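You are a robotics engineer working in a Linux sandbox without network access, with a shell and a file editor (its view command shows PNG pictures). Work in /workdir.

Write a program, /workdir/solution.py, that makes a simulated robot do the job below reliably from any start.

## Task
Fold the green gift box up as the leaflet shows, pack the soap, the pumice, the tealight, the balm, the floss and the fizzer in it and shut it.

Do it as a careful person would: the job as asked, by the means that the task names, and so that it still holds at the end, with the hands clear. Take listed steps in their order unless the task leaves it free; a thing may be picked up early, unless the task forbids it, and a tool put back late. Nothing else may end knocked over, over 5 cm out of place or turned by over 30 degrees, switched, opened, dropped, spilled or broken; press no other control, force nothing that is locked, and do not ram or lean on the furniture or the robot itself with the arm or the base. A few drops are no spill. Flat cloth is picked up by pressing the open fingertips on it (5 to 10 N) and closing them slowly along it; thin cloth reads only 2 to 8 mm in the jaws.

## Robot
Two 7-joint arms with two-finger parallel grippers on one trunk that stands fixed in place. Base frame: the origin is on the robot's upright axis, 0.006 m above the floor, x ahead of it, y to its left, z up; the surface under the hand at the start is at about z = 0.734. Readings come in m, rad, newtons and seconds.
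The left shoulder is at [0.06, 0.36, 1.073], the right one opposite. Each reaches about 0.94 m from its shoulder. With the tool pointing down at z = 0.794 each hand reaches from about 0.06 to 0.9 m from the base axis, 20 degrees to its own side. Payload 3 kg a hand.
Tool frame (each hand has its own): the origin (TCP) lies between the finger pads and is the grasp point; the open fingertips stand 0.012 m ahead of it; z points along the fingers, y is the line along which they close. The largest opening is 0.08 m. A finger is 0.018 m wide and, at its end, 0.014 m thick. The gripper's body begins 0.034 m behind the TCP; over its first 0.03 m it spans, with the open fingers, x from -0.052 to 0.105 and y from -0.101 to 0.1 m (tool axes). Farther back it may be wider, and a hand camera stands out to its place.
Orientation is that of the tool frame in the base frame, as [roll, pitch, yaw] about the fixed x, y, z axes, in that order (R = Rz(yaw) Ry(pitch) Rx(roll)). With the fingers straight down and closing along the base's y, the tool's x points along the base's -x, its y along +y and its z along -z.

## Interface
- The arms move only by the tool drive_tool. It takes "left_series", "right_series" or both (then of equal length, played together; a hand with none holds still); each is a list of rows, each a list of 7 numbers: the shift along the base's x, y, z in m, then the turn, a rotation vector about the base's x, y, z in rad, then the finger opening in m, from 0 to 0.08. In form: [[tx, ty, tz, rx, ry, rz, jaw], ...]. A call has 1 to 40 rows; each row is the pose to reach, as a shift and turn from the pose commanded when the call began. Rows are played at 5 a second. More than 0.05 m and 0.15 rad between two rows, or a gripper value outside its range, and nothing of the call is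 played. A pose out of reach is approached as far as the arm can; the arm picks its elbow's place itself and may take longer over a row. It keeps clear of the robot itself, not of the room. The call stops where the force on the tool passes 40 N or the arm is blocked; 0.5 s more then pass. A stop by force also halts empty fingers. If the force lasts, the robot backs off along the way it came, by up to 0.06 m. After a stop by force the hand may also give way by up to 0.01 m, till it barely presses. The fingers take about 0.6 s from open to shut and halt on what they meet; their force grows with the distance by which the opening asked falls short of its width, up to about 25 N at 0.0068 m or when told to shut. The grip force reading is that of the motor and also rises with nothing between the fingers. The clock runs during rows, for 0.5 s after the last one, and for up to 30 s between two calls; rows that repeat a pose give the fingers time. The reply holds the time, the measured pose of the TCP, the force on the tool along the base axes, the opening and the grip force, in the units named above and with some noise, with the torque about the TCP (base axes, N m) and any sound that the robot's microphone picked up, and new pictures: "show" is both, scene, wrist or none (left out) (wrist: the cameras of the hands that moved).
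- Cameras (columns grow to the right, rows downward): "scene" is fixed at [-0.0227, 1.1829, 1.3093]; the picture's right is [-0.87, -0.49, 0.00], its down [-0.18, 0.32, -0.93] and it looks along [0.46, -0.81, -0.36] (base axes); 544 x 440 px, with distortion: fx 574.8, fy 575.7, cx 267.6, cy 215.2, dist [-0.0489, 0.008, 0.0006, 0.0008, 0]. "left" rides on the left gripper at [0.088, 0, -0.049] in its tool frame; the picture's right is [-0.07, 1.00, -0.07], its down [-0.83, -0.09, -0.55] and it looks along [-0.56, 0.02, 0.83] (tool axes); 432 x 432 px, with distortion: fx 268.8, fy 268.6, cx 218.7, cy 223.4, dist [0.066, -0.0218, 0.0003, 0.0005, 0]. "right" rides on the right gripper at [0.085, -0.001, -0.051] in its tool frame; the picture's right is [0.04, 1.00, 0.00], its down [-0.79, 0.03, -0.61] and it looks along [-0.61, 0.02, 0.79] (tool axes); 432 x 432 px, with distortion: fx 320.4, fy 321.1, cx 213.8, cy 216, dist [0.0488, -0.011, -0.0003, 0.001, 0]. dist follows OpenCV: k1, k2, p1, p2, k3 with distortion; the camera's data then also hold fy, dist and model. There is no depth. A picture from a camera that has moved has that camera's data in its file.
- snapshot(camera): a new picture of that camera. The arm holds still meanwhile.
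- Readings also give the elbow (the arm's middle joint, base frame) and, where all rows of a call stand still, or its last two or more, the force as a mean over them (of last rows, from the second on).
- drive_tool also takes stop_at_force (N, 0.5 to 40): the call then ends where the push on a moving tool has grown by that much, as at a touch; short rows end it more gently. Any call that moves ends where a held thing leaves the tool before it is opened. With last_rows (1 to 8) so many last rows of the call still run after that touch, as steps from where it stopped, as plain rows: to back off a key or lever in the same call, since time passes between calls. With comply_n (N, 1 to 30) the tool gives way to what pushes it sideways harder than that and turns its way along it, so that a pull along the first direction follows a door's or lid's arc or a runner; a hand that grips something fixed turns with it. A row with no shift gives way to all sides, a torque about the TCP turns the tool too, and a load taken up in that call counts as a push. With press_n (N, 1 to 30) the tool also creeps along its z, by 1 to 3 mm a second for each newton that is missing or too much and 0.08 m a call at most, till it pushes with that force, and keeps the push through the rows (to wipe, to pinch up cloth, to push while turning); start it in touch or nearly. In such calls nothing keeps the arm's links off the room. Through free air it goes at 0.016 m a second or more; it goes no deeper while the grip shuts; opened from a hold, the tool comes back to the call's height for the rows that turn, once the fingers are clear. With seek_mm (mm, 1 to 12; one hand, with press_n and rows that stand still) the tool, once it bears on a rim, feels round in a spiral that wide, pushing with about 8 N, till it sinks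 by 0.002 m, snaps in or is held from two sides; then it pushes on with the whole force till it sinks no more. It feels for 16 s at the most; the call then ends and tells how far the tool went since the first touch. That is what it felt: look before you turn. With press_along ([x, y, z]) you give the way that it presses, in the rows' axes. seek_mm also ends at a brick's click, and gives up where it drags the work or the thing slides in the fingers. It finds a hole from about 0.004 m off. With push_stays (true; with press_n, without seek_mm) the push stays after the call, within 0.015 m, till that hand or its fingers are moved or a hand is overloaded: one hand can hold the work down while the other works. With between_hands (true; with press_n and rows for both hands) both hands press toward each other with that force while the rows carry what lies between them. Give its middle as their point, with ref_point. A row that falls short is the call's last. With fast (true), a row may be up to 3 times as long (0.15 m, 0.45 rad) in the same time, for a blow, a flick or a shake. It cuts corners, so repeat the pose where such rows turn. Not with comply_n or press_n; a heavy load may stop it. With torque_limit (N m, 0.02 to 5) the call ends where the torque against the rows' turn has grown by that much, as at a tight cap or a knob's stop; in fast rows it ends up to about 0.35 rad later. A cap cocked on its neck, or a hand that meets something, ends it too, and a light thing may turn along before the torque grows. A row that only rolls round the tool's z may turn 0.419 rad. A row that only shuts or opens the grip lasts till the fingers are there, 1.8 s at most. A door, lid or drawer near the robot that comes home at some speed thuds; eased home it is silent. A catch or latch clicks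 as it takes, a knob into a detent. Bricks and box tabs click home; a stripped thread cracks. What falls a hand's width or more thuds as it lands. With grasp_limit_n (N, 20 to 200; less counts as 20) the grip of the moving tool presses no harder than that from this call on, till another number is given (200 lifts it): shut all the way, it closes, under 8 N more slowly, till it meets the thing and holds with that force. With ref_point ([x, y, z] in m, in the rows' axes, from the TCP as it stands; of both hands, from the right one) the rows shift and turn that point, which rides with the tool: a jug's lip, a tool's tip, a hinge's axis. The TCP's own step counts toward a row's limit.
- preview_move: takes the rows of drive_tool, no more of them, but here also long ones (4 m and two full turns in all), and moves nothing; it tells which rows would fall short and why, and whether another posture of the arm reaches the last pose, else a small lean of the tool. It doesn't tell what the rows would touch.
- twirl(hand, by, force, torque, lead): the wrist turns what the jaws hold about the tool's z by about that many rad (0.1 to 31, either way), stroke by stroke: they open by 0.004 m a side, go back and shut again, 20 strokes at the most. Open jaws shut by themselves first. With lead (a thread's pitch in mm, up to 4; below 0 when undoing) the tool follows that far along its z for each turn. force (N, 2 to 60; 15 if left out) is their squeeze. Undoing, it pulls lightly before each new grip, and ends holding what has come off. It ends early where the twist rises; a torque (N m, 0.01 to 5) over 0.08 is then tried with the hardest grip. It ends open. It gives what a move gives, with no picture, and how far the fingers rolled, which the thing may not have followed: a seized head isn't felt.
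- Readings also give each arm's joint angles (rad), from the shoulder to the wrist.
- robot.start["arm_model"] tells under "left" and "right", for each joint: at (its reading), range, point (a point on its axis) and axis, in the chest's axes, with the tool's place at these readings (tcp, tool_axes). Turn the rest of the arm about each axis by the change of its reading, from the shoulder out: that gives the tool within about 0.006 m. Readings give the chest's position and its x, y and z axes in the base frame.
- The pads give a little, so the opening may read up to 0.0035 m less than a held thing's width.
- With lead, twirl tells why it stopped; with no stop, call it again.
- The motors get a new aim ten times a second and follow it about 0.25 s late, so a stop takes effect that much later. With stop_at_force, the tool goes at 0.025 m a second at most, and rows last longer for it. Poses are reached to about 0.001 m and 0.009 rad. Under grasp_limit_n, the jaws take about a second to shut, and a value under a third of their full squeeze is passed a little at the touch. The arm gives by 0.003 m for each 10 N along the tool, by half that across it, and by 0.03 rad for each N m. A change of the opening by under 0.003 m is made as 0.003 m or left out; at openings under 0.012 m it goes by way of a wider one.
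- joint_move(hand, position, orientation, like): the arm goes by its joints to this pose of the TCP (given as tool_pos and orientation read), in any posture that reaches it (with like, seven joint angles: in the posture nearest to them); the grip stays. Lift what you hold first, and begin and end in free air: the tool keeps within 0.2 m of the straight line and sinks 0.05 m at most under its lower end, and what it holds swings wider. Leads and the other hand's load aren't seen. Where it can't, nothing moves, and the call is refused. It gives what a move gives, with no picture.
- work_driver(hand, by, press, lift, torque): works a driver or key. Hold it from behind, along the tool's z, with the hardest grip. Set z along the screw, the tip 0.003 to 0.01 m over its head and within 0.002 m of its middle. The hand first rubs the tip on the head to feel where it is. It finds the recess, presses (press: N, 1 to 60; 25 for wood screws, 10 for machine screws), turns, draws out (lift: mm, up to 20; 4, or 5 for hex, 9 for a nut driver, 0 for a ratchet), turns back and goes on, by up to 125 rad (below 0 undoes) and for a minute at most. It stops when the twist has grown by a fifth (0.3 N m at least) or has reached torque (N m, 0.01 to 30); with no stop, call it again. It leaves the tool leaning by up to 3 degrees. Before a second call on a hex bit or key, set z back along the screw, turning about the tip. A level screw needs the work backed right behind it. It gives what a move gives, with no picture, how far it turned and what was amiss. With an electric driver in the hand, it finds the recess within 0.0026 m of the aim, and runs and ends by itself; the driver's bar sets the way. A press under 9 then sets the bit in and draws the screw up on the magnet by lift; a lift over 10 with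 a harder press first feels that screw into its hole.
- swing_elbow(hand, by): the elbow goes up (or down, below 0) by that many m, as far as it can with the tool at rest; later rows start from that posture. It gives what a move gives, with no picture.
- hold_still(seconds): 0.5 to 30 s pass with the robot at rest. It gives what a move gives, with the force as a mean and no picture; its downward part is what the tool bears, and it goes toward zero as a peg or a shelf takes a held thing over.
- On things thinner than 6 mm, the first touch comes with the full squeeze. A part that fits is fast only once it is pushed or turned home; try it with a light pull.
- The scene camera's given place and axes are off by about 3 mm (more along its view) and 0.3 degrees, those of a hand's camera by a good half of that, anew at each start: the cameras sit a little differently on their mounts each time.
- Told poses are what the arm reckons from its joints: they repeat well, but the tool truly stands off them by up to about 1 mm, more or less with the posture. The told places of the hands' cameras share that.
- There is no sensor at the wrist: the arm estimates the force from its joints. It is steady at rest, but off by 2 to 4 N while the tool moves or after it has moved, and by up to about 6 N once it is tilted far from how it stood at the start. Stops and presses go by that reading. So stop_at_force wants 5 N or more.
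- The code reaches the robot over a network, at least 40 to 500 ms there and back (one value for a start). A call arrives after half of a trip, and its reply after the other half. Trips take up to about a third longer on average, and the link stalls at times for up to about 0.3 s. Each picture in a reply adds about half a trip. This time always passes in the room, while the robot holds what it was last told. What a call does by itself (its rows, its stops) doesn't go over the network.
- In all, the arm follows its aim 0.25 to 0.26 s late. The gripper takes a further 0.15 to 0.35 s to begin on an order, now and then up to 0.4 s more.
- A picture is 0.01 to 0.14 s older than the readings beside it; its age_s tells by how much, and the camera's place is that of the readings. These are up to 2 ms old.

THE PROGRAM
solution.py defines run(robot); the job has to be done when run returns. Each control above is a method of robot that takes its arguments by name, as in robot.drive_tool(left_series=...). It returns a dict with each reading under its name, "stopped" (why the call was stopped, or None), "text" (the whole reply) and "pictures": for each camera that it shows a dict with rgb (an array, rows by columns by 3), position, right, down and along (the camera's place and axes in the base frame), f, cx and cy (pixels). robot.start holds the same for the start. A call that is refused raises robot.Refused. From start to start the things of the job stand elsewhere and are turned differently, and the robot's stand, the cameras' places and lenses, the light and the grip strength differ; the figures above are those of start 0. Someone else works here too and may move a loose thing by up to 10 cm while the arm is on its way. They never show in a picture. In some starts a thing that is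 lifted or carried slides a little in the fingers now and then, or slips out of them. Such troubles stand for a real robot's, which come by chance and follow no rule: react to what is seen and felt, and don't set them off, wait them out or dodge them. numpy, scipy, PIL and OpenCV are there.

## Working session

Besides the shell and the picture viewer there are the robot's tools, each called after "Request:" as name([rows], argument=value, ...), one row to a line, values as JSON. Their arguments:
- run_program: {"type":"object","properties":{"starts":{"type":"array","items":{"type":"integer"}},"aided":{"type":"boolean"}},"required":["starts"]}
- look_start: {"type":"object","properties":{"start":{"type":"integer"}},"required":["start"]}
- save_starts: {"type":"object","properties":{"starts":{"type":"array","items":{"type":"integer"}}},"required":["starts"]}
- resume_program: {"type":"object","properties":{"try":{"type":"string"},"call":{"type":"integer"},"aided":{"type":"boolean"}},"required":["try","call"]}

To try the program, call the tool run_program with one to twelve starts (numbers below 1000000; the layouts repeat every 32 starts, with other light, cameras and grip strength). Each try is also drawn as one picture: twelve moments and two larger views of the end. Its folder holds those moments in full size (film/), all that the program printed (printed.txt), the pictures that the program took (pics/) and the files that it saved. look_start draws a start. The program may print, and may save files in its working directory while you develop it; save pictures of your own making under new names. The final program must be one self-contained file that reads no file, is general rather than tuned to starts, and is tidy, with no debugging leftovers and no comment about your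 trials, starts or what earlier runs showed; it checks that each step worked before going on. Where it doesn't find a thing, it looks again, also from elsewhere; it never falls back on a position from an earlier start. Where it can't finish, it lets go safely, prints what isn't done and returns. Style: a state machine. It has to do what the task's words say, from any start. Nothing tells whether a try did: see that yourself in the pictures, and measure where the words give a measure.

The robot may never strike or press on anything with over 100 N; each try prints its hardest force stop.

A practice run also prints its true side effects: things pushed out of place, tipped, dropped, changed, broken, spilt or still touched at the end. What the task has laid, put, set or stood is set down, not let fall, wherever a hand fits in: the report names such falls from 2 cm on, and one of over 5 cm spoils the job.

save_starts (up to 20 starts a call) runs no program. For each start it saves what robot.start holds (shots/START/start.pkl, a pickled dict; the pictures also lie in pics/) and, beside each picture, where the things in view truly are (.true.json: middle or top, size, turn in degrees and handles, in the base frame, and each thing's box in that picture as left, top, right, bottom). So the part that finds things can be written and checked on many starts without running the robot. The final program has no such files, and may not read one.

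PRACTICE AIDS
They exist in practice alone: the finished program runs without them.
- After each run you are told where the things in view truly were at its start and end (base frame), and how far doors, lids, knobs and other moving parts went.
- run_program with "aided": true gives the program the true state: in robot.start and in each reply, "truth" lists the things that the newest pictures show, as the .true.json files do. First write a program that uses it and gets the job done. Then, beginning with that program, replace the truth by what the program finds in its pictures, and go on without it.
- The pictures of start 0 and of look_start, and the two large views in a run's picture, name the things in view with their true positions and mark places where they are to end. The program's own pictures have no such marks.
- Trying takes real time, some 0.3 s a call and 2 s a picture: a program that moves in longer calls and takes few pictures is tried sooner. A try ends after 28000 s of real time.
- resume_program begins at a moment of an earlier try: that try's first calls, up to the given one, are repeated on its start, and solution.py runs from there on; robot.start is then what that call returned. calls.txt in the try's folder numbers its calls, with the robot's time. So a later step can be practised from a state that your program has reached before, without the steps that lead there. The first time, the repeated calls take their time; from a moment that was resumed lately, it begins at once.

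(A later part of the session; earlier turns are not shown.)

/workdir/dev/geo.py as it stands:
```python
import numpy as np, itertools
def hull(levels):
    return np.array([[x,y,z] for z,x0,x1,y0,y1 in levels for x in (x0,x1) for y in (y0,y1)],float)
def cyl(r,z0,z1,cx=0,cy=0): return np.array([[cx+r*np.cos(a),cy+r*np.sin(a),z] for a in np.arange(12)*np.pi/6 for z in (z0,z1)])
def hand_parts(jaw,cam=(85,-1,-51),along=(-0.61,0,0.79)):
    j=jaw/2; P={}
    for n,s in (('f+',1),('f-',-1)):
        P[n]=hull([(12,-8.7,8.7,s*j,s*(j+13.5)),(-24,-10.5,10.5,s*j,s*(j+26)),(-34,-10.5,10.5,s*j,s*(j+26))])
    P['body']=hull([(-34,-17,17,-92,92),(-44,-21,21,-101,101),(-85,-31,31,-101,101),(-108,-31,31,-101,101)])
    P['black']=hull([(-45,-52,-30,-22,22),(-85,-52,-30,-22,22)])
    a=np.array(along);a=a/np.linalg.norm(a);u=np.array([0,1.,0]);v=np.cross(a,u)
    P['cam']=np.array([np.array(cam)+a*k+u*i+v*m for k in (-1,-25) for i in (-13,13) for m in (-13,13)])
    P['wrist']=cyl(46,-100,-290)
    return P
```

View /tmp/m.png

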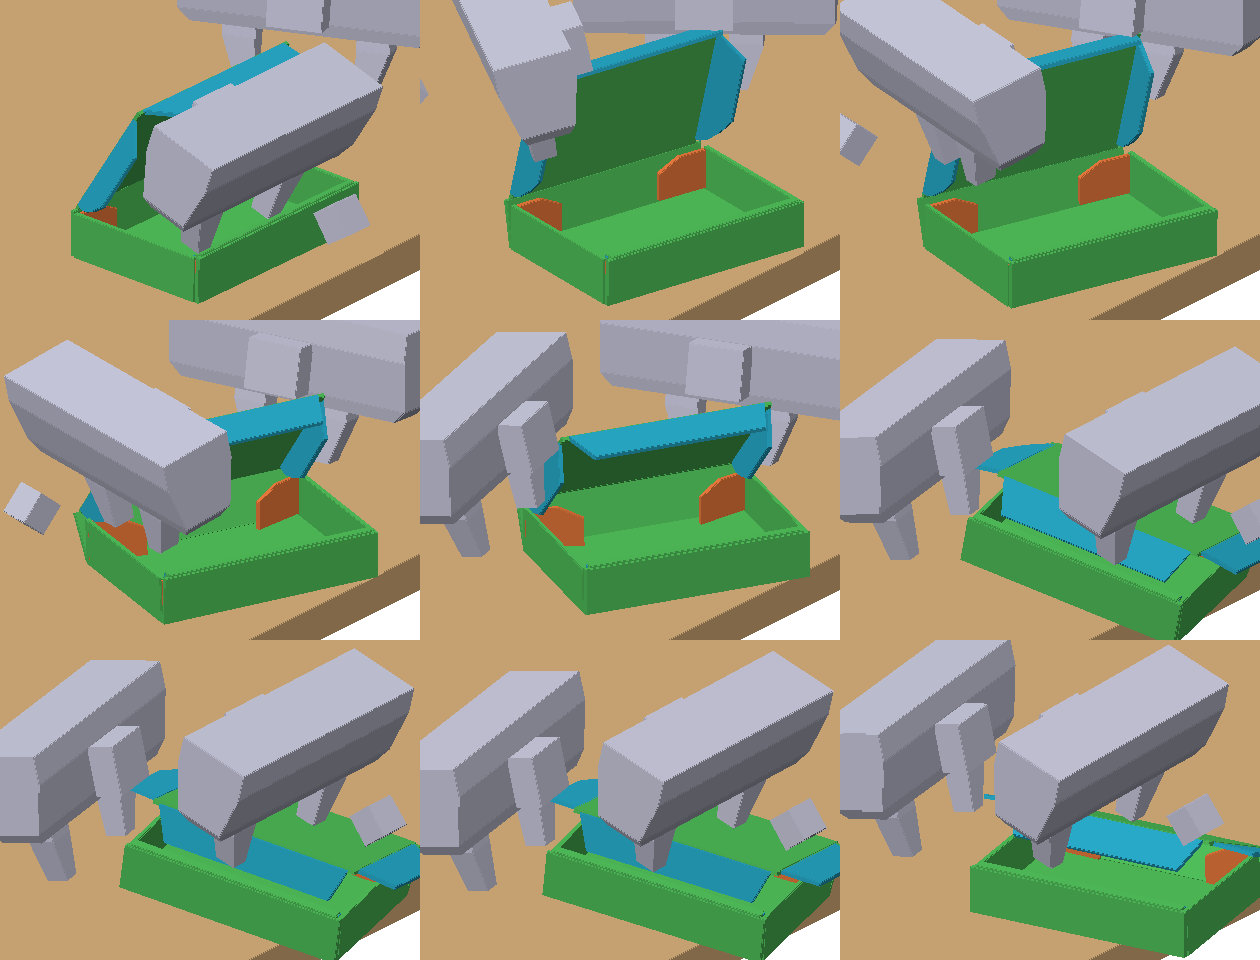

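```bash
cd /workdir && cat dev/lib1.py && cat solution.py
```

```text
import numpy as np, sys, pickle
from scipy.spatial.transform import Rotation as Rot
np.set_printoptions(precision=1,suppress=True,linewidth=200)
HANDS=('left','right')
FLIP=np.diag([1.,-1.,-1.])
def V(*a): return np.array(a,float)
def cosd(a): return np.cos(np.radians(a))
def sind(a): return np.sin(np.radians(a))
def rz(d): return Rot.from_euler('z',d,degrees=True).as_matrix()
def axes(q): return Rot.from_euler('ZYX',q[3:6],degrees=True).as_matrix()@FLIP
def other(h): return 'right' if h=='left' else 'left'
def pose(p,az=180,tilt=0,roll=0,jaw=0,pt=(0,0,12)):
    q=V(0,0,0,az,tilt,roll,jaw); q[:3]=np.asarray(p)-axes(q)@V(*pt); return q
def tolog(): sys.stdout=open('log.txt','w',buffering=1)
class Stop(Exception): pass
class Rig:
    late=False
    def __init__(s,robot):
        s.r=robot; s.o=robot.start; s.q={h:V(0,0,0,180,0,0,80) for h in HANDS}; s.T={}; s.cam={}; s.n=0
        for h in HANDS: s.q[h]=s.meas(h)
        s.note(s.o)
    def note(s,o):
        s.o=o; s.fresh={}
        for h in HANDS:
            p=(o.get('pictures') or {}).get(h)
            if p is not None and h+'_tool_pos' in o:
                m=s.meas(h); R=axes(m)
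                s.cam[h]=(R.T@(p['position']*1000-m[:3]),R.T@np.c_[p['right'],p['down'],p['along']])
        for t in o.get('truth') or []:
            n=t['name'].replace('green gift box ','').replace('green gift ','')
            s.T[n]=t; s.fresh[n]=t
    def meas(s,h):
        R=Rot.from_euler('xyz',s.o[h+'_orientation']).as_matrix()
        a=Rot.from_matrix(R@FLIP).as_euler('ZYX',degrees=True)
        a[0]+=360*round((s.q[h][3]-a[0])/360)
        return np.r_[np.array(s.o[h+'_tool_pos'])*1000,a,np.clip(s.o[h+'_width']*1000,0,80)]
    def go(s,W,v=30,w=8,hold=0,show='none',**kw):
        W={h:np.atleast_2d(np.array(x,float)) for h,x in W.items()}
        n=max(len(x) for x in W.values())
        cur={h:s.q[h] for h in W}; out={h:[] for h in W}
        for i in range(n):
            nx={h:W[h][min(i,len(W[h])-1)] for h in W}
            m=max(1,int(np.ceil(max(max(np.linalg.norm((nx[h]-cur[h])[:3])/v,np.linalg.norm((nx[h]-cur[h])[3:6])/w) for h in W)-1e-6)))
            for h in W:
                for k in range(1,m+1):
                    q=cur[h]+(nx[h]-cur[h])*k/m; q[6]=nx[h][6]; out[h].append(q)
            cur=nx
        for h in W: out[h]+=[out[h][-1]]*hold
        N=len(next(iter(out.values())))
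        for a in range(0,N,40):
            rows={h+'_series':[[float(x) for x in np.r_[(q-s.q[h])[:3]/1000,Rot.from_matrix(axes(q)@axes(s.q[h]).T).as_rotvec(),q[6]/1000]] for q in out[h][a:a+40]] for h in W}
            o=s.r.drive_tool(**rows,show=show if a+40>=N else 'none',**kw); s.n+=1
            for h in W: s.q[h]=out[h][min(N,a+40)-1]
            s.note(o)
            extra=[l for l in o['text'].split('\n') if not l.startswith(('time','left_','right_','chest','truth','left joints','right joints','stops so far','stopped'))]
            if extra: print('   TEXT',s.n,str(extra)[:300])
            if 'out of reach' in o['text']: s.r.snapshot(camera='scene'); raise Stop('reach')
            if o['stopped']:
                print('   STOPPED',s.n,o['stopped'])
                for h in HANDS: s.q[h]=np.r_[s.meas(h)[:6],s.q[h][6]]
                if 'stop_at_force' not in kw:
                    s.r.snapshot(camera='scene'); raise Stop('stop')
                break
        return s.o
    def lookpose(s,h,c,t,down=(1,0,0),jaw=80):
        c=np.array(c,float);a=np.array(t)-c;a/=np.linalg.norm(a);r=np.cross(down,a);r/=np.linalg.norm(r);d=np.cross(a,r)
        Rt=Rot.from_matrix(np.c_[r,d,a]@s.cam[h][1].T).as_matrix()
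        e=Rot.from_matrix(Rt@FLIP).as_euler('ZYX',degrees=True); e[0]%=360
        return np.r_[c-Rt@s.cam[h][0],e,jaw]
    def rep(s,tag,hs=HANDS):
        m=''
        for h in hs:
            m+=f" |{h[0]} e{(s.meas(h)-s.q[h])[:3]} F{np.round(s.o[h+'_wrist_force']).astype(int)} w{s.o[h+'_width']*1000:.1f}"
        a=' '.join(''.join(w[0] for w in n.split())+f"={t['now']:.0f}" for n,t in sorted(s.fresh.items()) if 'now' in t and abs(t['now'])>0.9 and not (s.late and abs(t['now']-90)<2.5 and 'lid' not in n and n!='back wall'))
        b=s.fresh.get('box')
        print(s.n,tag,m,a,(b['centre'],b['yaw'],b['tilt']) if b else '')
    def up(s,h,z): q=s.q[h].copy(); q[2]=z; return q
class Box:
    def __init__(s,c,yaw,z): s.c=V(c[0],c[1],z); s.yaw=yaw; s.R=rz(yaw)
    def p(s,x,y,z=0): return s.c+s.R@V(x,y,z)
    def pose(s,x,y,z,az,tilt=0,roll=0,jaw=0,pt=(0,0,12)): return pose(s.p(x,y,z),(s.yaw+az)%360,tilt,roll,jaw,pt)
    def side(s,k,x,y,z,tilt=0,jaw=0,pt=(0,0,12),roll=0,daz=0):
        """pose for the hand on side k; x outward, pt given as (outward, box y, along fingers)"""
        return s.pose(k*x,y,z,(0 if k>0 else 180)+k*daz,tilt,k*roll,jaw,(pt[0],-k*pt[1],pt[2]))
    def hand(s,k): return 'right' if k*sind(s.yaw)<0 else 'left'
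PIV={'left side':(-91.5,0),'right side':(91.5,0),'front wall':(0,-64),'back wall':(0,64)}
def truebox(g,z):
    t=g.T['box']; A=[(0,0)]; P=[t['centre'][:2]]
    for n,a in PIV.items():
        if n in g.fresh: A.append(a); P.append(g.fresh[n]['pivot'][:2])
    A=np.array(A,float);P=np.array(P)*1000; yaw=t['yaw']
    return Box((P-A@rz(yaw)[:2,:2].T).mean(0),yaw,z)
def turn(q,point,axis,deg):
    R=Rot.from_rotvec(np.radians(deg)*np.asarray(axis)).as_matrix(); e=Rot.from_matrix(R@axes(q)@FLIP).as_euler('ZYX',degrees=True)
    e[0]+=360*round((q[3]-e[0])/360)
    return np.r_[point+R@(q[:3]-point),e,q[6]]
import sys; sys.path.insert(0,'/workdir/dev')
from man import *
def run(robot):
    tolog()
    g=Rig(robot); g.late=True; B=truebox(g,742.4); print(B.c,B.yaw)
    pack(g,B,dict(soap=((594,-245),-68,35,18),pumice=((498,-224),-56,40,19),tealight=((531,-448),None,41,17),balm=((578,200),None,40,19),floss=((712,224),-158,41,17),fizzer=((531,302),None,39,19)))
```

```bash
cd /workdir && cat dev/man.py
```

```text
from lib1 import *
def touch(g,h,q):
    g.go({h:q+V(0,0,15,0,0,0,0)}); g.go({h:q-V(0,0,3,0,0,0,0)},v=5,hold=1)
    return g.meas(h)[2]-q[2]
def shift_blank(g,B,T,y=25,sq=1.5):
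    def P(b,x,z): return {B.hand(k):b.side(k,x,y,z,pt=(-8.7,0,12)) for k in (-1,1)}
    g.go(P(B,136,60)); g.go(P(B,136,0),v=12); g.go(P(B,128.5-sq,0),v=3,hold=1,show='both'); g.rep('clamp')
    path=[P(Box(B.c+(T.c-B.c)*u,B.yaw+(T.yaw-B.yaw)*u,B.c[2]),128.5-sq,0) for u in np.linspace(0,1,13)[1:]]
    g.go({h:[p[h] for p in path] for h in HANDS},v=10,w=3,hold=1,show='both'); g.rep('moved')
    g.go(P(T,136,0.5),v=4); g.go(P(T,136,60),show='both'); g.rep('rel')
def hold(g,B,k,x=35,y=25,tilt=5,jaw=30):
    return [B.side(k,x,y,z,tilt,jaw,(8.7,0,12)) for z in (60,7,-3)]
def side_up(g,B,k,top=162):
    h=B.hand(k); o=other(h); H=hold(g,B,-k,x=42,y=40,tilt=8); H[2][2]-=2
    def L(d,z,y=-52): return B.side(k,91.5+d,y,z,30,0,(-8.7,0,3))
    def A(a,y=-52): return L(37*cosd(a)+1.5*sind(a),37*sind(a),y)
    def T(a,t,r=29): return B.side(k,91.5+r*cosd(a)+1.5*sind(a),-10,1.5+r*sind(a)-1.5*cosd(a),t,0,(-8.7,0,12))
    g.go({o:H[:2],h:[L(55,70),L(55,10)]},v=20); g.go({o:H[2],h:L(55,0)},v=2.5)
    g.go({h:[A(a) for a in np.linspace(0,70,8)]+[A(85,-30),T(112,25),T(125,15)]},v=5,w=4,show='both'); g.rep('side')
    for a in (140,top):
        g.go({h:[T(a,5)]},v=2,w=4,show='both'); g.rep(f'side {a}')
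    g.r.hold_still(seconds=8)
    g.go({h:[T(140,5),T(115,5,31),T(100,5,55)]},v=8); g.go({o:H[0],h:L(30,80)},v=20,show='both'); g.rep('rel')
def ear_in(g,B,k,e,tilt=8):
    h=B.hand(k)
    def E(a,r,c,z=34,hx=93): return B.side(k,hx-r*sind(a)+1.5*cosd(a),e*(61+r*cosd(a)+1.5*sind(a)),z,tilt,0,(c*8.7,-e*19,-4))
    g.go({h:[E(0,24,-1,80,140),E(0,24,-1,32,140)]},v=20)
    g.go({h:[E(0,36,-1,32),E(30,38,-1,32),E(60,37,-1,33),E(90,35,-1,35)]},v=8,show='both'); g.rep('ear a',[h])
    g.go({h:[E(105,19,1,36),E(125,27,1,35),E(145,31,1),E(160,32,1)]},v=8,show='both',hold=10); g.rep('ear b',[h])
    g.go({h:[E(120,33,1),E(80,33,1,38),E(70,35,1,80)]},v=12,show='both'); g.rep('ear rel',[h])
def ears(g,B,k):
    h=B.hand(k); o=other(h); H=hold(g,B,-k,x=60,tilt=5)
    g.go({o:H[:2],h:B.side(k,128,-100,60,8)}); g.go({o:H[2]},v=2.5)
    for e in (-1,1): ear_in(g,B,k,e)
    g.go({o:H[0],h:B.side(k,100,40,70,5)},v=20)
def shift_tray(g,B,T):
    def P(b,x,z): return {B.hand(k):b.side(k,x,20,z,2,pt=(-8.7,0,12)) for k in (-1,1)}
    g.go(P(B,112,60)); g.go(P(B,108,1),v=12); g.go(P(B,91.8,1),v=4,hold=1,show='both'); g.rep('clamp')
    g.go(P(T,91.8,1),v=12,w=3,hold=1); g.go(P(T,104,2),v=6); g.go(P(T,110,70),show='both'); g.rep('rel')
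def chain(fw,top,r,off=0):
    """point r along the inner wall from the wall's top crease, off toward its outer face"""
    a=fw+top
    return -64-38*cosd(fw)-r*cosd(a)-off*sind(a), 1.5+38*sind(fw)+r*sind(a)-off*cosd(a)
def front1(g,B,k):
    h=B.hand(k); o=other(h); H=hold(g,B,-k,x=36,y=86,tilt=6,jaw=80); H[2][2]-=2
    def C(y,z,x=87,t=35,s=14): return B.side(k,x,y,z,t,36,(-8.7,18+13.5+0.35*s,12-s))
    g.go({o:H[:2],h:[C(-128,80,110),C(-128,10,110)]},v=20); g.go({o:H[2],h:C(-128,-1,110)},v=2.5)
    g.go({h:[C(-128,-1),C(-126,22),C(-113,44),C(-95,58),C(-78,63),C(-62,64)]},v=6,show='both',hold=10); g.rep('f1')
    g.go({h:[C(-95,58),C(-118,45),C(-150,45,90)]},v=10,show='both'); g.rep('f1 rel')
def front2(g,B,k):
    h=B.hand(k)
    J=40
    def E(fw,top,r,off=1.5): return B.side(k,50,*chain(fw,top,r,off),10,J,(0,J/2+13.5,12))
    def I(a,r=25): return B.side(k,50,-57+r*cosd(a)+1.5*sind(a),39.5-r*sind(a)+1.5*cosd(a)+1.5,10,J,(0,J/2,12))
    def F(y,z,j=J,x=50,t=10): return B.side(k,x,y,z,t,j,(0,j/2,12))
    g.go({h:[E(30,0,35,8)]},v=12)
    for f,a in ((E,(60,0,35)),(E,(90,0,35,5)),(E,(90,20,35)),(E,(90,45,36)),(E,(90,70,40)),(I,(0,)),(I,(25,)),(I,(50,)),(I,(70,))):
        g.go({h:[f(*a)]},v=4,w=4,show='both'); g.rep(f'e{a}',[h])
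def front3(g,B,k):
    h=B.hand(k); o=other(h)
    def F(y,z,j,x=50,t=8): return B.side(k,x,y,z,t,j,(0,j/2,12))
    g.go({h:[F(-42,10,40),F(-40,4.5,40)]+[F(-40,4.5,j) for j in (36,32,28,25)]},v=4,hold=1,show='both'); g.rep('dn',[h])
    g.go({o:g.up(o,B.c[2]+70)},v=15,show='both'); g.rep('free',[h])
    for j in (20,16,12,6):
        g.go({h:[F(-65.5+max(j,10)-(2 if j<10 else 0),4.5,j)]},v=3,show='both',hold=2); g.rep(f'j{j}',[h]); print(g.o[h+'_finger_force'])
    g.go({h:[F(-60.5+15,4.5,30)]},hold=3,show='both'); g.rep('open',[h])
    g.go({h:[F(-60.5+15,70,30)]},hold=3,show='both'); g.rep('up',[h])
def front4(g,B,k):
    h=B.hand(k)
    def P(z): return B.side(k,0,-59.5,z,0,0,(0,7,12))
    g.go({other(h):B.side(-k,160,40,90,0,80)}); g.go({h:[P(60),P(48)]},v=15,hold=2)
    for z in (42,40,38,36,34,32):
        g.go({h:P(z)},v=2,hold=2,show='both'); g.rep(f'p{z}',[h])
    g.go({h:P(70)},v=10,show='both'); g.rep('up',[h])
def grip_front(B,k,z=12,j=0): return B.side(k,62,-60.5,z,10,j)
def wing(g,B,k,first):
    h=B.hand(k); o=other(h); X=B.R[:,0]
    def H(b,x=100,t=35,J=80,r=126): return B.side(k,x,64+r*cosd(b)+1.5,1.5+r*sind(b)-23,t,J,(-8.7,J/2,12))
    def W(w,j,up=0): return B.side(k,86.7+9*cosd(w),64-9*sind(w),117,25,j,(-8.7,0,12+up),daz=-w)
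    g.go({o:[grip_front(B,-k,70,30),grip_front(B,-k,12,30)],h:B.side(k,150,150,110,20,80)},v=20)
    g.go({o:[grip_front(B,-k,12,14),grip_front(B,-k)]},hold=4)
    if first:
        T=[turn(grip_front(B,-k),B.p(0,-65.5,0),X,a) for a in (0,10,20)]
        g.go({o:T},w=4,show='both'); g.rep('tilt')
        g.go({h:[H(37,140),H(37)]},v=15)
        g.go({o:T[::-1]},w=4,show='both'); g.rep('level')
    else: g.go({h:[H(34,140),H(34)]},v=15)
    g.go({o:grip_front(B,-k,10)},v=2)
    g.go({h:[H(50),H(65),H(80,98,30),H(90,96,25,r=138)]},v=10,show='both',hold=5); g.rep('up')
    g.go({h:[H(90,96,25,J,138) for J in (70,60,50,40,30,20,12)]+[W(0,0)]},hold=4,show='both'); g.rep('pinch')
    g.go({h:[W(w,0) for w in range(15,106,15)]},w=8,hold=10,show='both'); g.rep('twist')
    g.go({h:[W(80,0),W(60,0),W(60,25)]},hold=3); g.go({h:[W(60,25,60)]},v=10,show='both'); g.rep('rel')
    g.go({h:B.side(k,130,60,190,5,30)})
def flap(g,B,k,b=46):
    h=B.hand(k)
    def P(b,j,roll=0,dy=0,dz=0): return B.side(k,45,64+156.3*cosd(b)+dy,1.5+156.3*sind(b)+dz,10,j,(0,0,12+4),roll=roll)
    g.go({h:[P(b,70,0,10,70),P(b,70,0,10,0)]},v=15,show='both'); g.rep('straddle')
    g.go({h:[P(b,j,0,min(10,j/2-1.5)) for j in (50,35,28,22,16,10,3,0)]},hold=3,show='both'); g.rep('pinch')
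    g.go({h:[P(35,0,15),P(22,0,35)]},v=8,w=5,hold=10,show='both'); g.rep('fold')
    g.go({h:[P(35,0,0),P(35,40)]},v=8,w=5,hold=3,show='both'); g.rep('back')
    g.go({h:[P(45,40,0,0,70)]},v=10,show='both'); g.rep('rel')
def ungrip(g,B,k):
    g.go({B.hand(k):grip_front(B,k,12,30)},hold=2); g.go({B.hand(k):grip_front(B,k,70,30)})
LAY=[('pumice', 41, 33, 125), ('soap', 14, -21, 179), ('balm', 59, -9, 65), ('fizzer', -9, 35, 58), ('floss', -54, 13, 104), ('tealight', -44, -30, 0)]
def pack(g,B,IT):
    for n,x,y,ga in LAY:
        (px,py),yaw,w,ht=IT[n]; h='left' if py>B.c[1] else 'right'; z=B.c[2]
        az=(B.yaw+ga+90-90)%180+90; a0=az if yaw is None else (yaw-90)%180+90
        o=other(h); home=pose((450,300 if o=='left' else -350,z+150),90 if o=='left' else 270,jaw=80)
        tip=ht-11
        g.go({o:[g.up(o,z+150),home],h:[g.up(h,z+130),pose((px,py,z+130),a0,jaw=w+16),pose((px,py,z+tip),a0,jaw=w+16)]},v=40)
        g.go({h:pose((px,py,z+tip),a0,jaw=0)},hold=3,grasp_limit_n=20); f0=g.r.hold_still(seconds=.5)[h+'_wrist_force']
        g.go({h:[pose((px,py,z+60),a0)]}); f1=g.r.hold_still(seconds=.5)[h+'_wrist_force']; print(n,f0,f1,g.o[h+'_finger_force'])
        g.go({h:[pose((px,py,z+130),a0),pose(B.p(x,y,130),az),pose(B.p(x,y,40),az)]},v=40)
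        g.go({h:[pose(B.p(x,y,tip+4),az)]},v=6,hold=1); g.rep('down',[h]); j=g.o[h+'_width']*1000+5
        g.go({h:[pose(B.p(x,y,tip+4),az,jaw=j)]},hold=3); g.go({h:[pose(B.p(x,y,80),az,jaw=j)]},v=15,show='both'); g.rep('placed',[h])
        B=truebox(g,z)
def lid(phi,s,off=1.5): return 64-s*cosd(phi)+off*sind(phi),39.5+s*sind(phi)+off*cosd(phi)
def notch(B,k,phi,xr,xf,up=0,s=72,fw=0,D=30):
    y,z=lid(phi,s)
    return B.side(k,xr,y-fw,z+up,12,np.hypot(D,xf-xr),(-8.7,np.hypot(D,xf-xr)/2,12),daz=np.degrees(np.arctan2(xf-xr,D)))
def shut1(g,B,k,b=33):
    h=B.hand(k); o=other(h)
    def S(z): return B.side(-k,38,-61,z,18,70,(8.7,0,12),daz=-90)
    def H(b,dy=0,dz=0): return B.side(k,55,66+156.3*cosd(b)+dy,156.3*sind(b)-10+dz,10,80,(-8.7,40,12))
    def L(phi,s,x=55,daz=0): return B.side(k,x,*lid(phi,s),12,80,(-8.7,40,12),daz=daz)
    g.go({o:[S(110),S(52)],h:[H(b,22,70),H(b,22)]}); g.go({o:S(35)},v=2.5)
    g.go({h:[H(a) for a in (b,45,60,75)]+[H(90,0,-8)]},v=10,show='both',hold=3); g.rep('up')
    g.go({h:[L(75,92),L(62,82,65),L(52,74,78,25)]},v=8,show='both'); g.rep('over')
    N=notch(B,k,50,80,104); 
    g.go({h:[L(50,72,80,38)]+[B.side(k,80,*lid(50,72),12,j,(-8.7,j/2,12),daz=38) for j in np.linspace(80,N[6],11)]+[N]},show='both'); g.rep('notch1')
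    g.go({o:[S(70),S(120)+np.r_[B.R@V(-k*60,-25,0),0,0,0,0],notch(B,-k,50,120,144,45),notch(B,-k,50,80,104,25)]},v=20,show='both'); g.rep('free')
    g.go({o:notch(B,-k,50,80,104)},v=6)
    def N2(*a,**kw): return {B.hand(k):notch(B,k,*a,**kw) for k in (-1,1)}
    g.go(N2(50,75,85),v=3,w=3,show='both',hold=1); g.rep('squeeze')
    for phi,D in ((40,34),(30,38),(20,42)):
        g.go(N2(phi,75,85,D=D,s=72-(D-30)*1.5,fw=2),v=3,show='both'); g.rep(f'phi{phi}')
def shut2(g,B,k):
    f=B.hand(k); r=other(f)
    def N(k,xr,xf,up=0): return notch(B,k,20,xr,xf,up,54,2,42)
    def R(phi,up=0): return B.side(-k,50,*(lid(phi,34)+V(0,up)),12,80,(-8.7,47,12),daz=80)
    def F(y,z): return B.side(k,-3,y,z,15,80,(-8.7,0,12),daz=-90)
    g.go({B.hand(j):N(j,78,94) for j in (-1,1)},v=3)
    g.go({r:[N(-k,78,94,30),R(20,45),R(20,10)]},v=15); g.go({r:R(18)},v=2.5,show='both'); g.rep('rear')
    g.go({f:[N(k,78,94,45),N(k,78,94,45)+np.r_[B.R@V(0,-90,0),0,0,0,0],F(-100,100),F(-95,52)]},v=20,show='both'); g.rep('front')
    g.go({f:[F(-75,54),F(-49,54)]},v=4,show='both'); g.rep('push')
    g.go({f:F(-51.5,48),r:R(10,-4)},v=1.5,show='both',hold=2); g.rep('in')
    g.go({f:[F(-60,50),F(-62,85),F(-30,85),F(-30,70)]},v=8,show='both'); g.rep('over')
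    g.go({f:F(-30,50),r:R(10,25)},v=5); g.go({f:F(-30,39)},v=2,hold=10,show='both'); g.rep('home')
    g.go({f:F(-30,100),r:R(10,60)},v=10,hold=10,show='both'); g.rep('rel')
```

```bash
cd /workdir && cat dev/sim.py && cat dev/t3.py && cat dev/t2.py && cat /tmp/l0b | tail -20
```

```text
"""own rough physics stand-in for designing strokes"""
import numpy as np, mujoco, cv2
from scipy.spatial import ConvexHull
from scipy.spatial.transform import Rotation as Rot
import geo
FLIP=np.diag([1.,-1,-1])
def rect(x0,x1,y0,y1): return [(x0,y0),(x1,y0),(x1,y1),(x0,y1)]
def mir(p,k): return [(k*x,y) for x,y in p]
PARTS={'box':(None,None,None,[rect(-90,90,-55,62.5),rect(-90,90,-62.5,-60),rect(-32,32,-60,-55),rect(68,90,-60,-55),rect(-90,-68,-60,-55)],0)}
for k,n in ((-1,'left'),(1,'right')):
    PARTS[n+' side']=('box',(k*91.5,0),(0,-k,0),[mir(rect(91.5,128.5,-61,61),k)],122)
    PARTS[n+' front ear']=(n+' side',(k*110,-61),(-1,0,0),[mir([(95,-61),(126.7,-61),(126.7,-89),(117.5,-109),(95,-109)],k)],32)
    PARTS[n+' back ear']=(n+' side',(k*110,61),(1,0,0),[mir([(95,61),(126.7,61),(126.7,87),(117.5,106),(95,106)],k)],32)
PARTS['front wall']=('box',(0,-64),(-1,0,0),[rect(-92.5,92.5,-102,-64)],183)
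PARTS['wall top']=('front wall',(0,-102),(-1,0,0),[rect(-88,88,-109,-102)],176)
PARTS['inner wall']=('wall top',(0,-109),(-1,0,0),[[(-88,-109),(88,-109),(85.5,-144),(-85.5,-144)],rect(33,67,-147,-144),rect(-67,-33,-147,-144)],176)
PARTS['back wall']=('box',(0,64),(1,0,0),[rect(-91.5,91.5,64,102)],183)
PARTS['lid']=('back wall',(0,102),(1,0,0),[rect(-86.7,86.7,102,220.3)],174)
PARTS['lid flap']=('lid',(0,220.3),(1,0,0),[[(-81,220.3),(81,220.3),(70.5,249),(-70.5,249)]],162)
for k,n in ((-1,'left'),(1,'right')):
    PARTS[n+' lid wing']=('lid',(k*86.7,160),(0,-k,0),[mir([(86.7,213),(116,202),(116,141),(108,126),(99,114),(92,109),(86.7,107.5)],k)],105)
class Fake:
    class Refused(Exception): pass
    def __init__(s,c=(412,-40),yaw=-90,edge=387,z=742.4,kk=1.0,ratio=0.53,yld=16.7,fr=4.6,mu=0.5,folds=None,err=None,load=0,zoff=0):
        s.ratio,s.yld=ratio,np.radians(yld); s.z=z; s.err=err or {h:np.zeros(3) for h in ('left','right')}
        assets=[]; s.verts={}; s.My={}
        def geom(name,v,extra):
            v=np.array(v,float)/1000; s.verts[name]=v
            assets.append(f'<mesh name="{name}" vertex="{" ".join(map(str,v.ravel()))}"/>')
            return f'<geom name="{name}" type="mesh" mesh="{name}" {extra}/>'
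        def body(n):
            par,piv,ax,polys,L=PARTS[n]; piv=piv or (0,0); pp=(PARTS[par][1] or (0,0)) if par else (0,0)
            if par:
                My=0.115*L/122*kk; K=My/np.radians(yld); s.My[n]=My
                x=f'<body name="{n}" pos="{(piv[0]-pp[0])/1000} {(piv[1]-pp[1])/1000} 0"><joint name="{n}" axis="{ax[0]} {ax[1]} {ax[2]}" stiffness="{K}" frictionloss="{My*0.075}" damping="{My*0.03}" armature="{My*3e-4}" solreffriction="0.004 1" solimpfriction="0.99 0.999 0.001"/>'
            else:
                x=f'<body name="{n}" pos="{c[0]/1000} {c[1]/1000} {(z+1.5+zoff)/1000}" euler="0 0 {yaw}"><joint type="free" armature="0.00002"/>'
                if load: x+=f'<geom name="load" type="box" size=".07 .04 .009" pos="0 0.003 0.0106" mass="{load}"/>'
            for i,p in enumerate(polys): x+=geom(f'{n}{i}',[(a-piv[0],b-piv[1],t) for a,b in p for t in (-1.5,1.5)],'density="170"')
            for m in PARTS:
                if PARTS[m][0]==n: x+=body(m)
            return x+'</body>'
        hands='';act=''
        for h in ('left','right'):
            P=geo.hand_parts(0)
            hands+=f'<body name="{h}" gravcomp="1"><inertial pos="0 0 0" mass="2" diaginertia=".01 .01 .01"/>'
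            for i,a in enumerate(('1 0 0','0 1 0','0 0 1')):
                hands+=f'<joint name="{h}{i}" type="slide" axis="{a}"/>'; act+=f'<position joint="{h}{i}" kp="2400" kv="120"/>'
            for i,a in enumerate(('0 0 1','0 1 0','1 0 0')):
                hands+=f'<joint name="{h}{i+3}" axis="{a}"/>'; act+=f'<position joint="{h}{i+3}" kp="33" kv="1.5"/>'
            for n,v in P.items():
                if n[0]!='f': hands+=geom(h[0]+':'+n,v@FLIP,'mass="0"')
            for n,sg in (('f+',-1),('f-',1)):
                hands+=f'<body name="{h}{n}" gravcomp="1"><joint name="{h}{n}" type="slide" axis="0 {sg} 0" damping="150"/>'+geom(h[0]+':'+n,P[n]@FLIP,'mass="0.1"')+'</body>'
            hands+='</body>'
            act+=f'<position joint="{h}f+" kp="14000" forcerange="-50 50"/>'
        xml=f'''<mujoco><option timestep="0.001" integrator="implicitfast" cone="elliptic" impratio="5"><flag multiccd="enable"/></option><default><geom friction="{mu}" solref="0.003 1" solimp="0.98 0.995 0.0005"/></default>
<worldbody><geom name="table" type="box" size="0.3 0.8 0.015" pos="{edge/1000+0.3} 0 {z/1000-0.015}"/>{body('box')}{hands}</worldbody>
<asset>{"".join(assets)}</asset><contact><exclude body1="leftf+" body2="leftf-"/><exclude body1="rightf+" body2="rightf-"/></contact>
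<equality><joint joint1="leftf+" joint2="leftf-" solref="0.003 1"/><joint joint1="rightf+" joint2="rightf-" solref="0.003 1"/></equality><actuator>{act}</actuator></mujoco>'''
        s.m=mujoco.MjModel.from_xml_string(xml); s.d=mujoco.MjData(s.m)
        s.names=[n for n in PARTS if n!='box']; s.ia=np.array([s.m.joint(n).qposadr[0] for n in s.names])
        s.cmd={'left':np.array([.45,.2,.95,np.pi/2,0,0,0]),'right':np.array([.45,-.25,.95,1.5*np.pi,0,0,0])}
        s.ih={h:s.m.joint(h+'0').qposadr[0] for h in s.cmd}
        for i,h in enumerate(s.cmd): s.d.qpos[s.ih[h]:s.ih[h]+6]=s.cmd[h][:6]; s.d.ctrl[7*i:7*i+7]=s.cmd[h]
        s.ij=np.array([s.m.joint(n).id for n in s.names]); s.Myv=np.array([s.My[n] for n in s.names]); s.top=np.full(len(s.names),s.yld)
        for n,a in (folds or {}).items():
            a=np.radians(np.broadcast_to(a,2)); j=s.m.joint(n).qposadr[0]; s.d.qpos[j]=a[0]; s.m.qpos_spring[j]=a[1]; s.top[s.names.index(n)]=a[1]/(ratio+0.1)+s.yld
        s.frames=[]; s.touch={}; s.latch=False; s.peak={}
        s.m.jnt_stiffness[s.ij]=s.Myv/(s.top-ratio*(s.top-s.yld))
        s.step(200); s.start=s.reply()
    def step(s,n):
        for _ in range(n//10):
            mujoco.mj_step(s.m,s.d,10)
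            q=s.d.qpos[s.ia]; r=s.m.qpos_spring[s.ia]
            s.top=np.maximum(s.top,q); r0=s.ratio*(s.top-s.yld); r=np.maximum(r,r0)
            r=r+np.maximum(0,(s.ratio+0.113)*(q-s.yld)-r)*0.01/6
            s.m.qpos_spring[s.ia]=r; s.m.jnt_stiffness[s.ij]=s.Myv/np.maximum(s.top-r0,r-q)
            for n_,a in zip(s.names,np.degrees(q)): s.peak[n_]=max(s.peak.get(n_,0),a)
        f=np.zeros(6); cur={}
        for i in range(s.d.ncon):
            c=s.d.contact[i]; mujoco.mj_contactForce(s.m,s.d,i,f)
            key=(s.m.geom(c.geom1).name,s.m.geom(c.geom2).name); cur[key]=cur.get(key,0)+f[0]
        s.cur=cur
        for k,v in cur.items(): s.touch[k]=max(s.touch.get(k,0),v)
    def ang(s): return dict(zip(s.names,np.degrees(s.d.qpos[s.ia])))
    def contacts(s,thr=0.5):
        ab=lambda n: n if ':' in n else ''.join(w[0] for w in n.split())+n[-1].strip('0')
        t={f'{ab(a)}|{ab(b)}':round(v) for (a,b),v in s.touch.items() if v>thr and not (a=='table' and ':' not in b)}; s.touch={}
        return ' '.join(f'{k}={v}' for k,v in t.items())
    def reply(s):
        o=dict(stopped=None,text='time',pictures={},time=s.d.time)
        for i,h in enumerate(s.cmd):
            q=s.d.qpos[s.ih[h]:s.ih[h]+8]
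            o[h+'_tool_pos']=q[:3]-s.err[h]/1000; o[h+'_orientation']=Rot.from_matrix(Rot.from_euler('ZYX',q[3:6]).as_matrix()@FLIP).as_euler('xyz')
            o[h+'_width']=q[6]+q[7]; o[h+'_wrist_force']=-s.d.actuator_force[7*i:7*i+3]
        b=s.d.body('box'); R=b.xmat.reshape(3,3)
        o['truth']=[dict(name='box',centre=np.round(b.xpos,4).tolist(),yaw=round(float(np.degrees(np.arctan2(R[1,0],R[0,0]))),1),tilt=round(np.degrees(np.arccos(min(1,R[2,2])))))]
        o['truth']+=[dict(name=n,now=a,pivot=s.d.body(n).xpos.copy()) for n,a in s.ang().items()]
        return o
    def hold_still(s,seconds): s.step(int(seconds*1000)); return s.reply()
    def snapshot(s,camera): return s.reply()
    def drive_tool(s,left_series=None,right_series=None,show='none',**kw):
        S={h:x for h,x in (('left',left_series),('right',right_series)) if x}; c0={h:s.cmd[h].copy() for h in S}
        for i in range(len(next(iter(S.values())))):
            a={h:s.cmd[h].copy() for h in S}
            for h in S:
                r=S[h][i]; e=(Rot.from_rotvec(r[3:6])*Rot.from_euler('ZYX',c0[h][3:6])).as_euler('ZYX'); e[0]+=2*np.pi*round((a[h][3]-e[0])/2/np.pi)
                s.cmd[h]=np.r_[c0[h][:3]+r[:3],e,r[6]/2]
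            for u in np.arange(1,11)/10:
                for j,h in enumerate(s.cmd):
                    if h in S: s.d.ctrl[7*j:7*j+7]=a[h]+(s.cmd[h]-a[h])*u+np.r_[s.err[h]/1000,0,0,0,0]
                s.step(20)
        s.step(300)
        if show!='none': s.frames.append(s.scene())
        return s.reply()
    def scene(s):
        out=[]
        for n,v in s.verts.items():
            b=s.d.body(s.m.geom(n).bodyid[0]); out.append((n,(v@b.xmat.reshape(3,3).T+b.xpos)*1000))
        t=s.m.geom('table'); out.append(('table',(t.pos+t.size*np.array([[a,b,c] for a in (-1,1) for b in (-1,1) for c in (-1,1)]))*1000))
        return out
def draw(scene,c,az,el,W=420,Hh=320,sc=1.5,skip=()):
    a=Rot.from_euler('ZY',[az,el],degrees=True).as_matrix(); al,rt,dn=a[:,0],-a[:,1],-a[:,2]
    im=np.full((Hh,W,3),255,np.uint8); Z=np.full((Hh,W),1e9); yy,xx=np.mgrid[:Hh,:W]
    for n,v in scene:
        if any(k in n for k in skip): continue
        P=np.c_[(v-c)@rt*sc+W/2,(v-c)@dn*sc+Hh/2,(v-c)@al*sc]; hull=ConvexHull(P)
        col=np.array((120,170,210) if n=='table' else (220,200,200) if ':' in n else (60,120,230) if 'ear' in n else (200,170,40) if 'wing' in n or 'flap' in n or 'inner' in n else (90,190,80))
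        for f,e in zip(hull.simplices,hull.equations):
            if e[2]>-1e-6: continue
            m=np.zeros((Hh,W),np.uint8); cv2.fillConvexPoly(m,np.round(P[f,:2]*16).astype(np.int32),1,shift=4)
            z=np.maximum(-(e[0]*xx+e[1]*yy+e[3])/e[2],P[f,2].min()); m=(m>0)&(z<Z); Z[m]=z[m]; im[m]=col*(0.6+0.4*(e[:3]@[-.3,-.6,-.74]))
    return im
from t2 import *
F.update({'back wall':(33,33),'lid flap':(56,56),'left lid wing':(56,56),'right lid wing':(56,56),'left side':(90,90),'right side':(90,90)})
r,g,B=start(F,load=0.12); r.top[r.names.index('back wall')]=np.radians(79)
shut1(g,B,1); shut2(g,B,1)
mont([draw(r.frames[i],B.p(0,0,70),-50,25,sc=1.3,skip=('wrist',)) for i in (1,3,4,7,8,9,10,11,13)])
from man import *; from sim import *; from mont import mont; import time
F={'left side':(91,91),'right side':(91,91),'front wall':(90,90),'wall top':(89,89),'inner wall':(91,91)}; F.update({f'{a} front ear':(90,90) for a in ('left','right')}); F.update({f'{a} back ear':(85,82) for a in ('left','right')})
def start(F,**kw):
    r=Fake((500,-40),folds=F,**kw); g=Rig(r); B=truebox(g,742.4)
    def rp(t,hs=HANDS):
        a=r.ang(); print(t,' '.join(f"{h[0]}F{np.round(g.o[h+'_wrist_force']).astype(int)}" for h in hs),' '.join(''.join(w[0] for w in n.split())+f'={a[n]:.0f}' for n in a if 'lid' in n or n=='back wall'),g.T['box']['centre'],g.T['box']['yaw'],g.T['box']['tilt'],'\n     ',' '.join(c for c in r.contacts(1).split() if 'fe' not in c))
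    g.rep=rp
    return r,g,B
if __name__=='__main__':
    r,g,B=start(F)
    wing(g,B,1,True); ungrip(g,B,-1); wing(g,B,-1,False); flap(g,B,-1,r.ang()['back wall'])
    mont([draw(f,B.p(0,60,90),-20,35,sc=0.9) for f in r.frames[0:6]+r.frames[10:13]])
```

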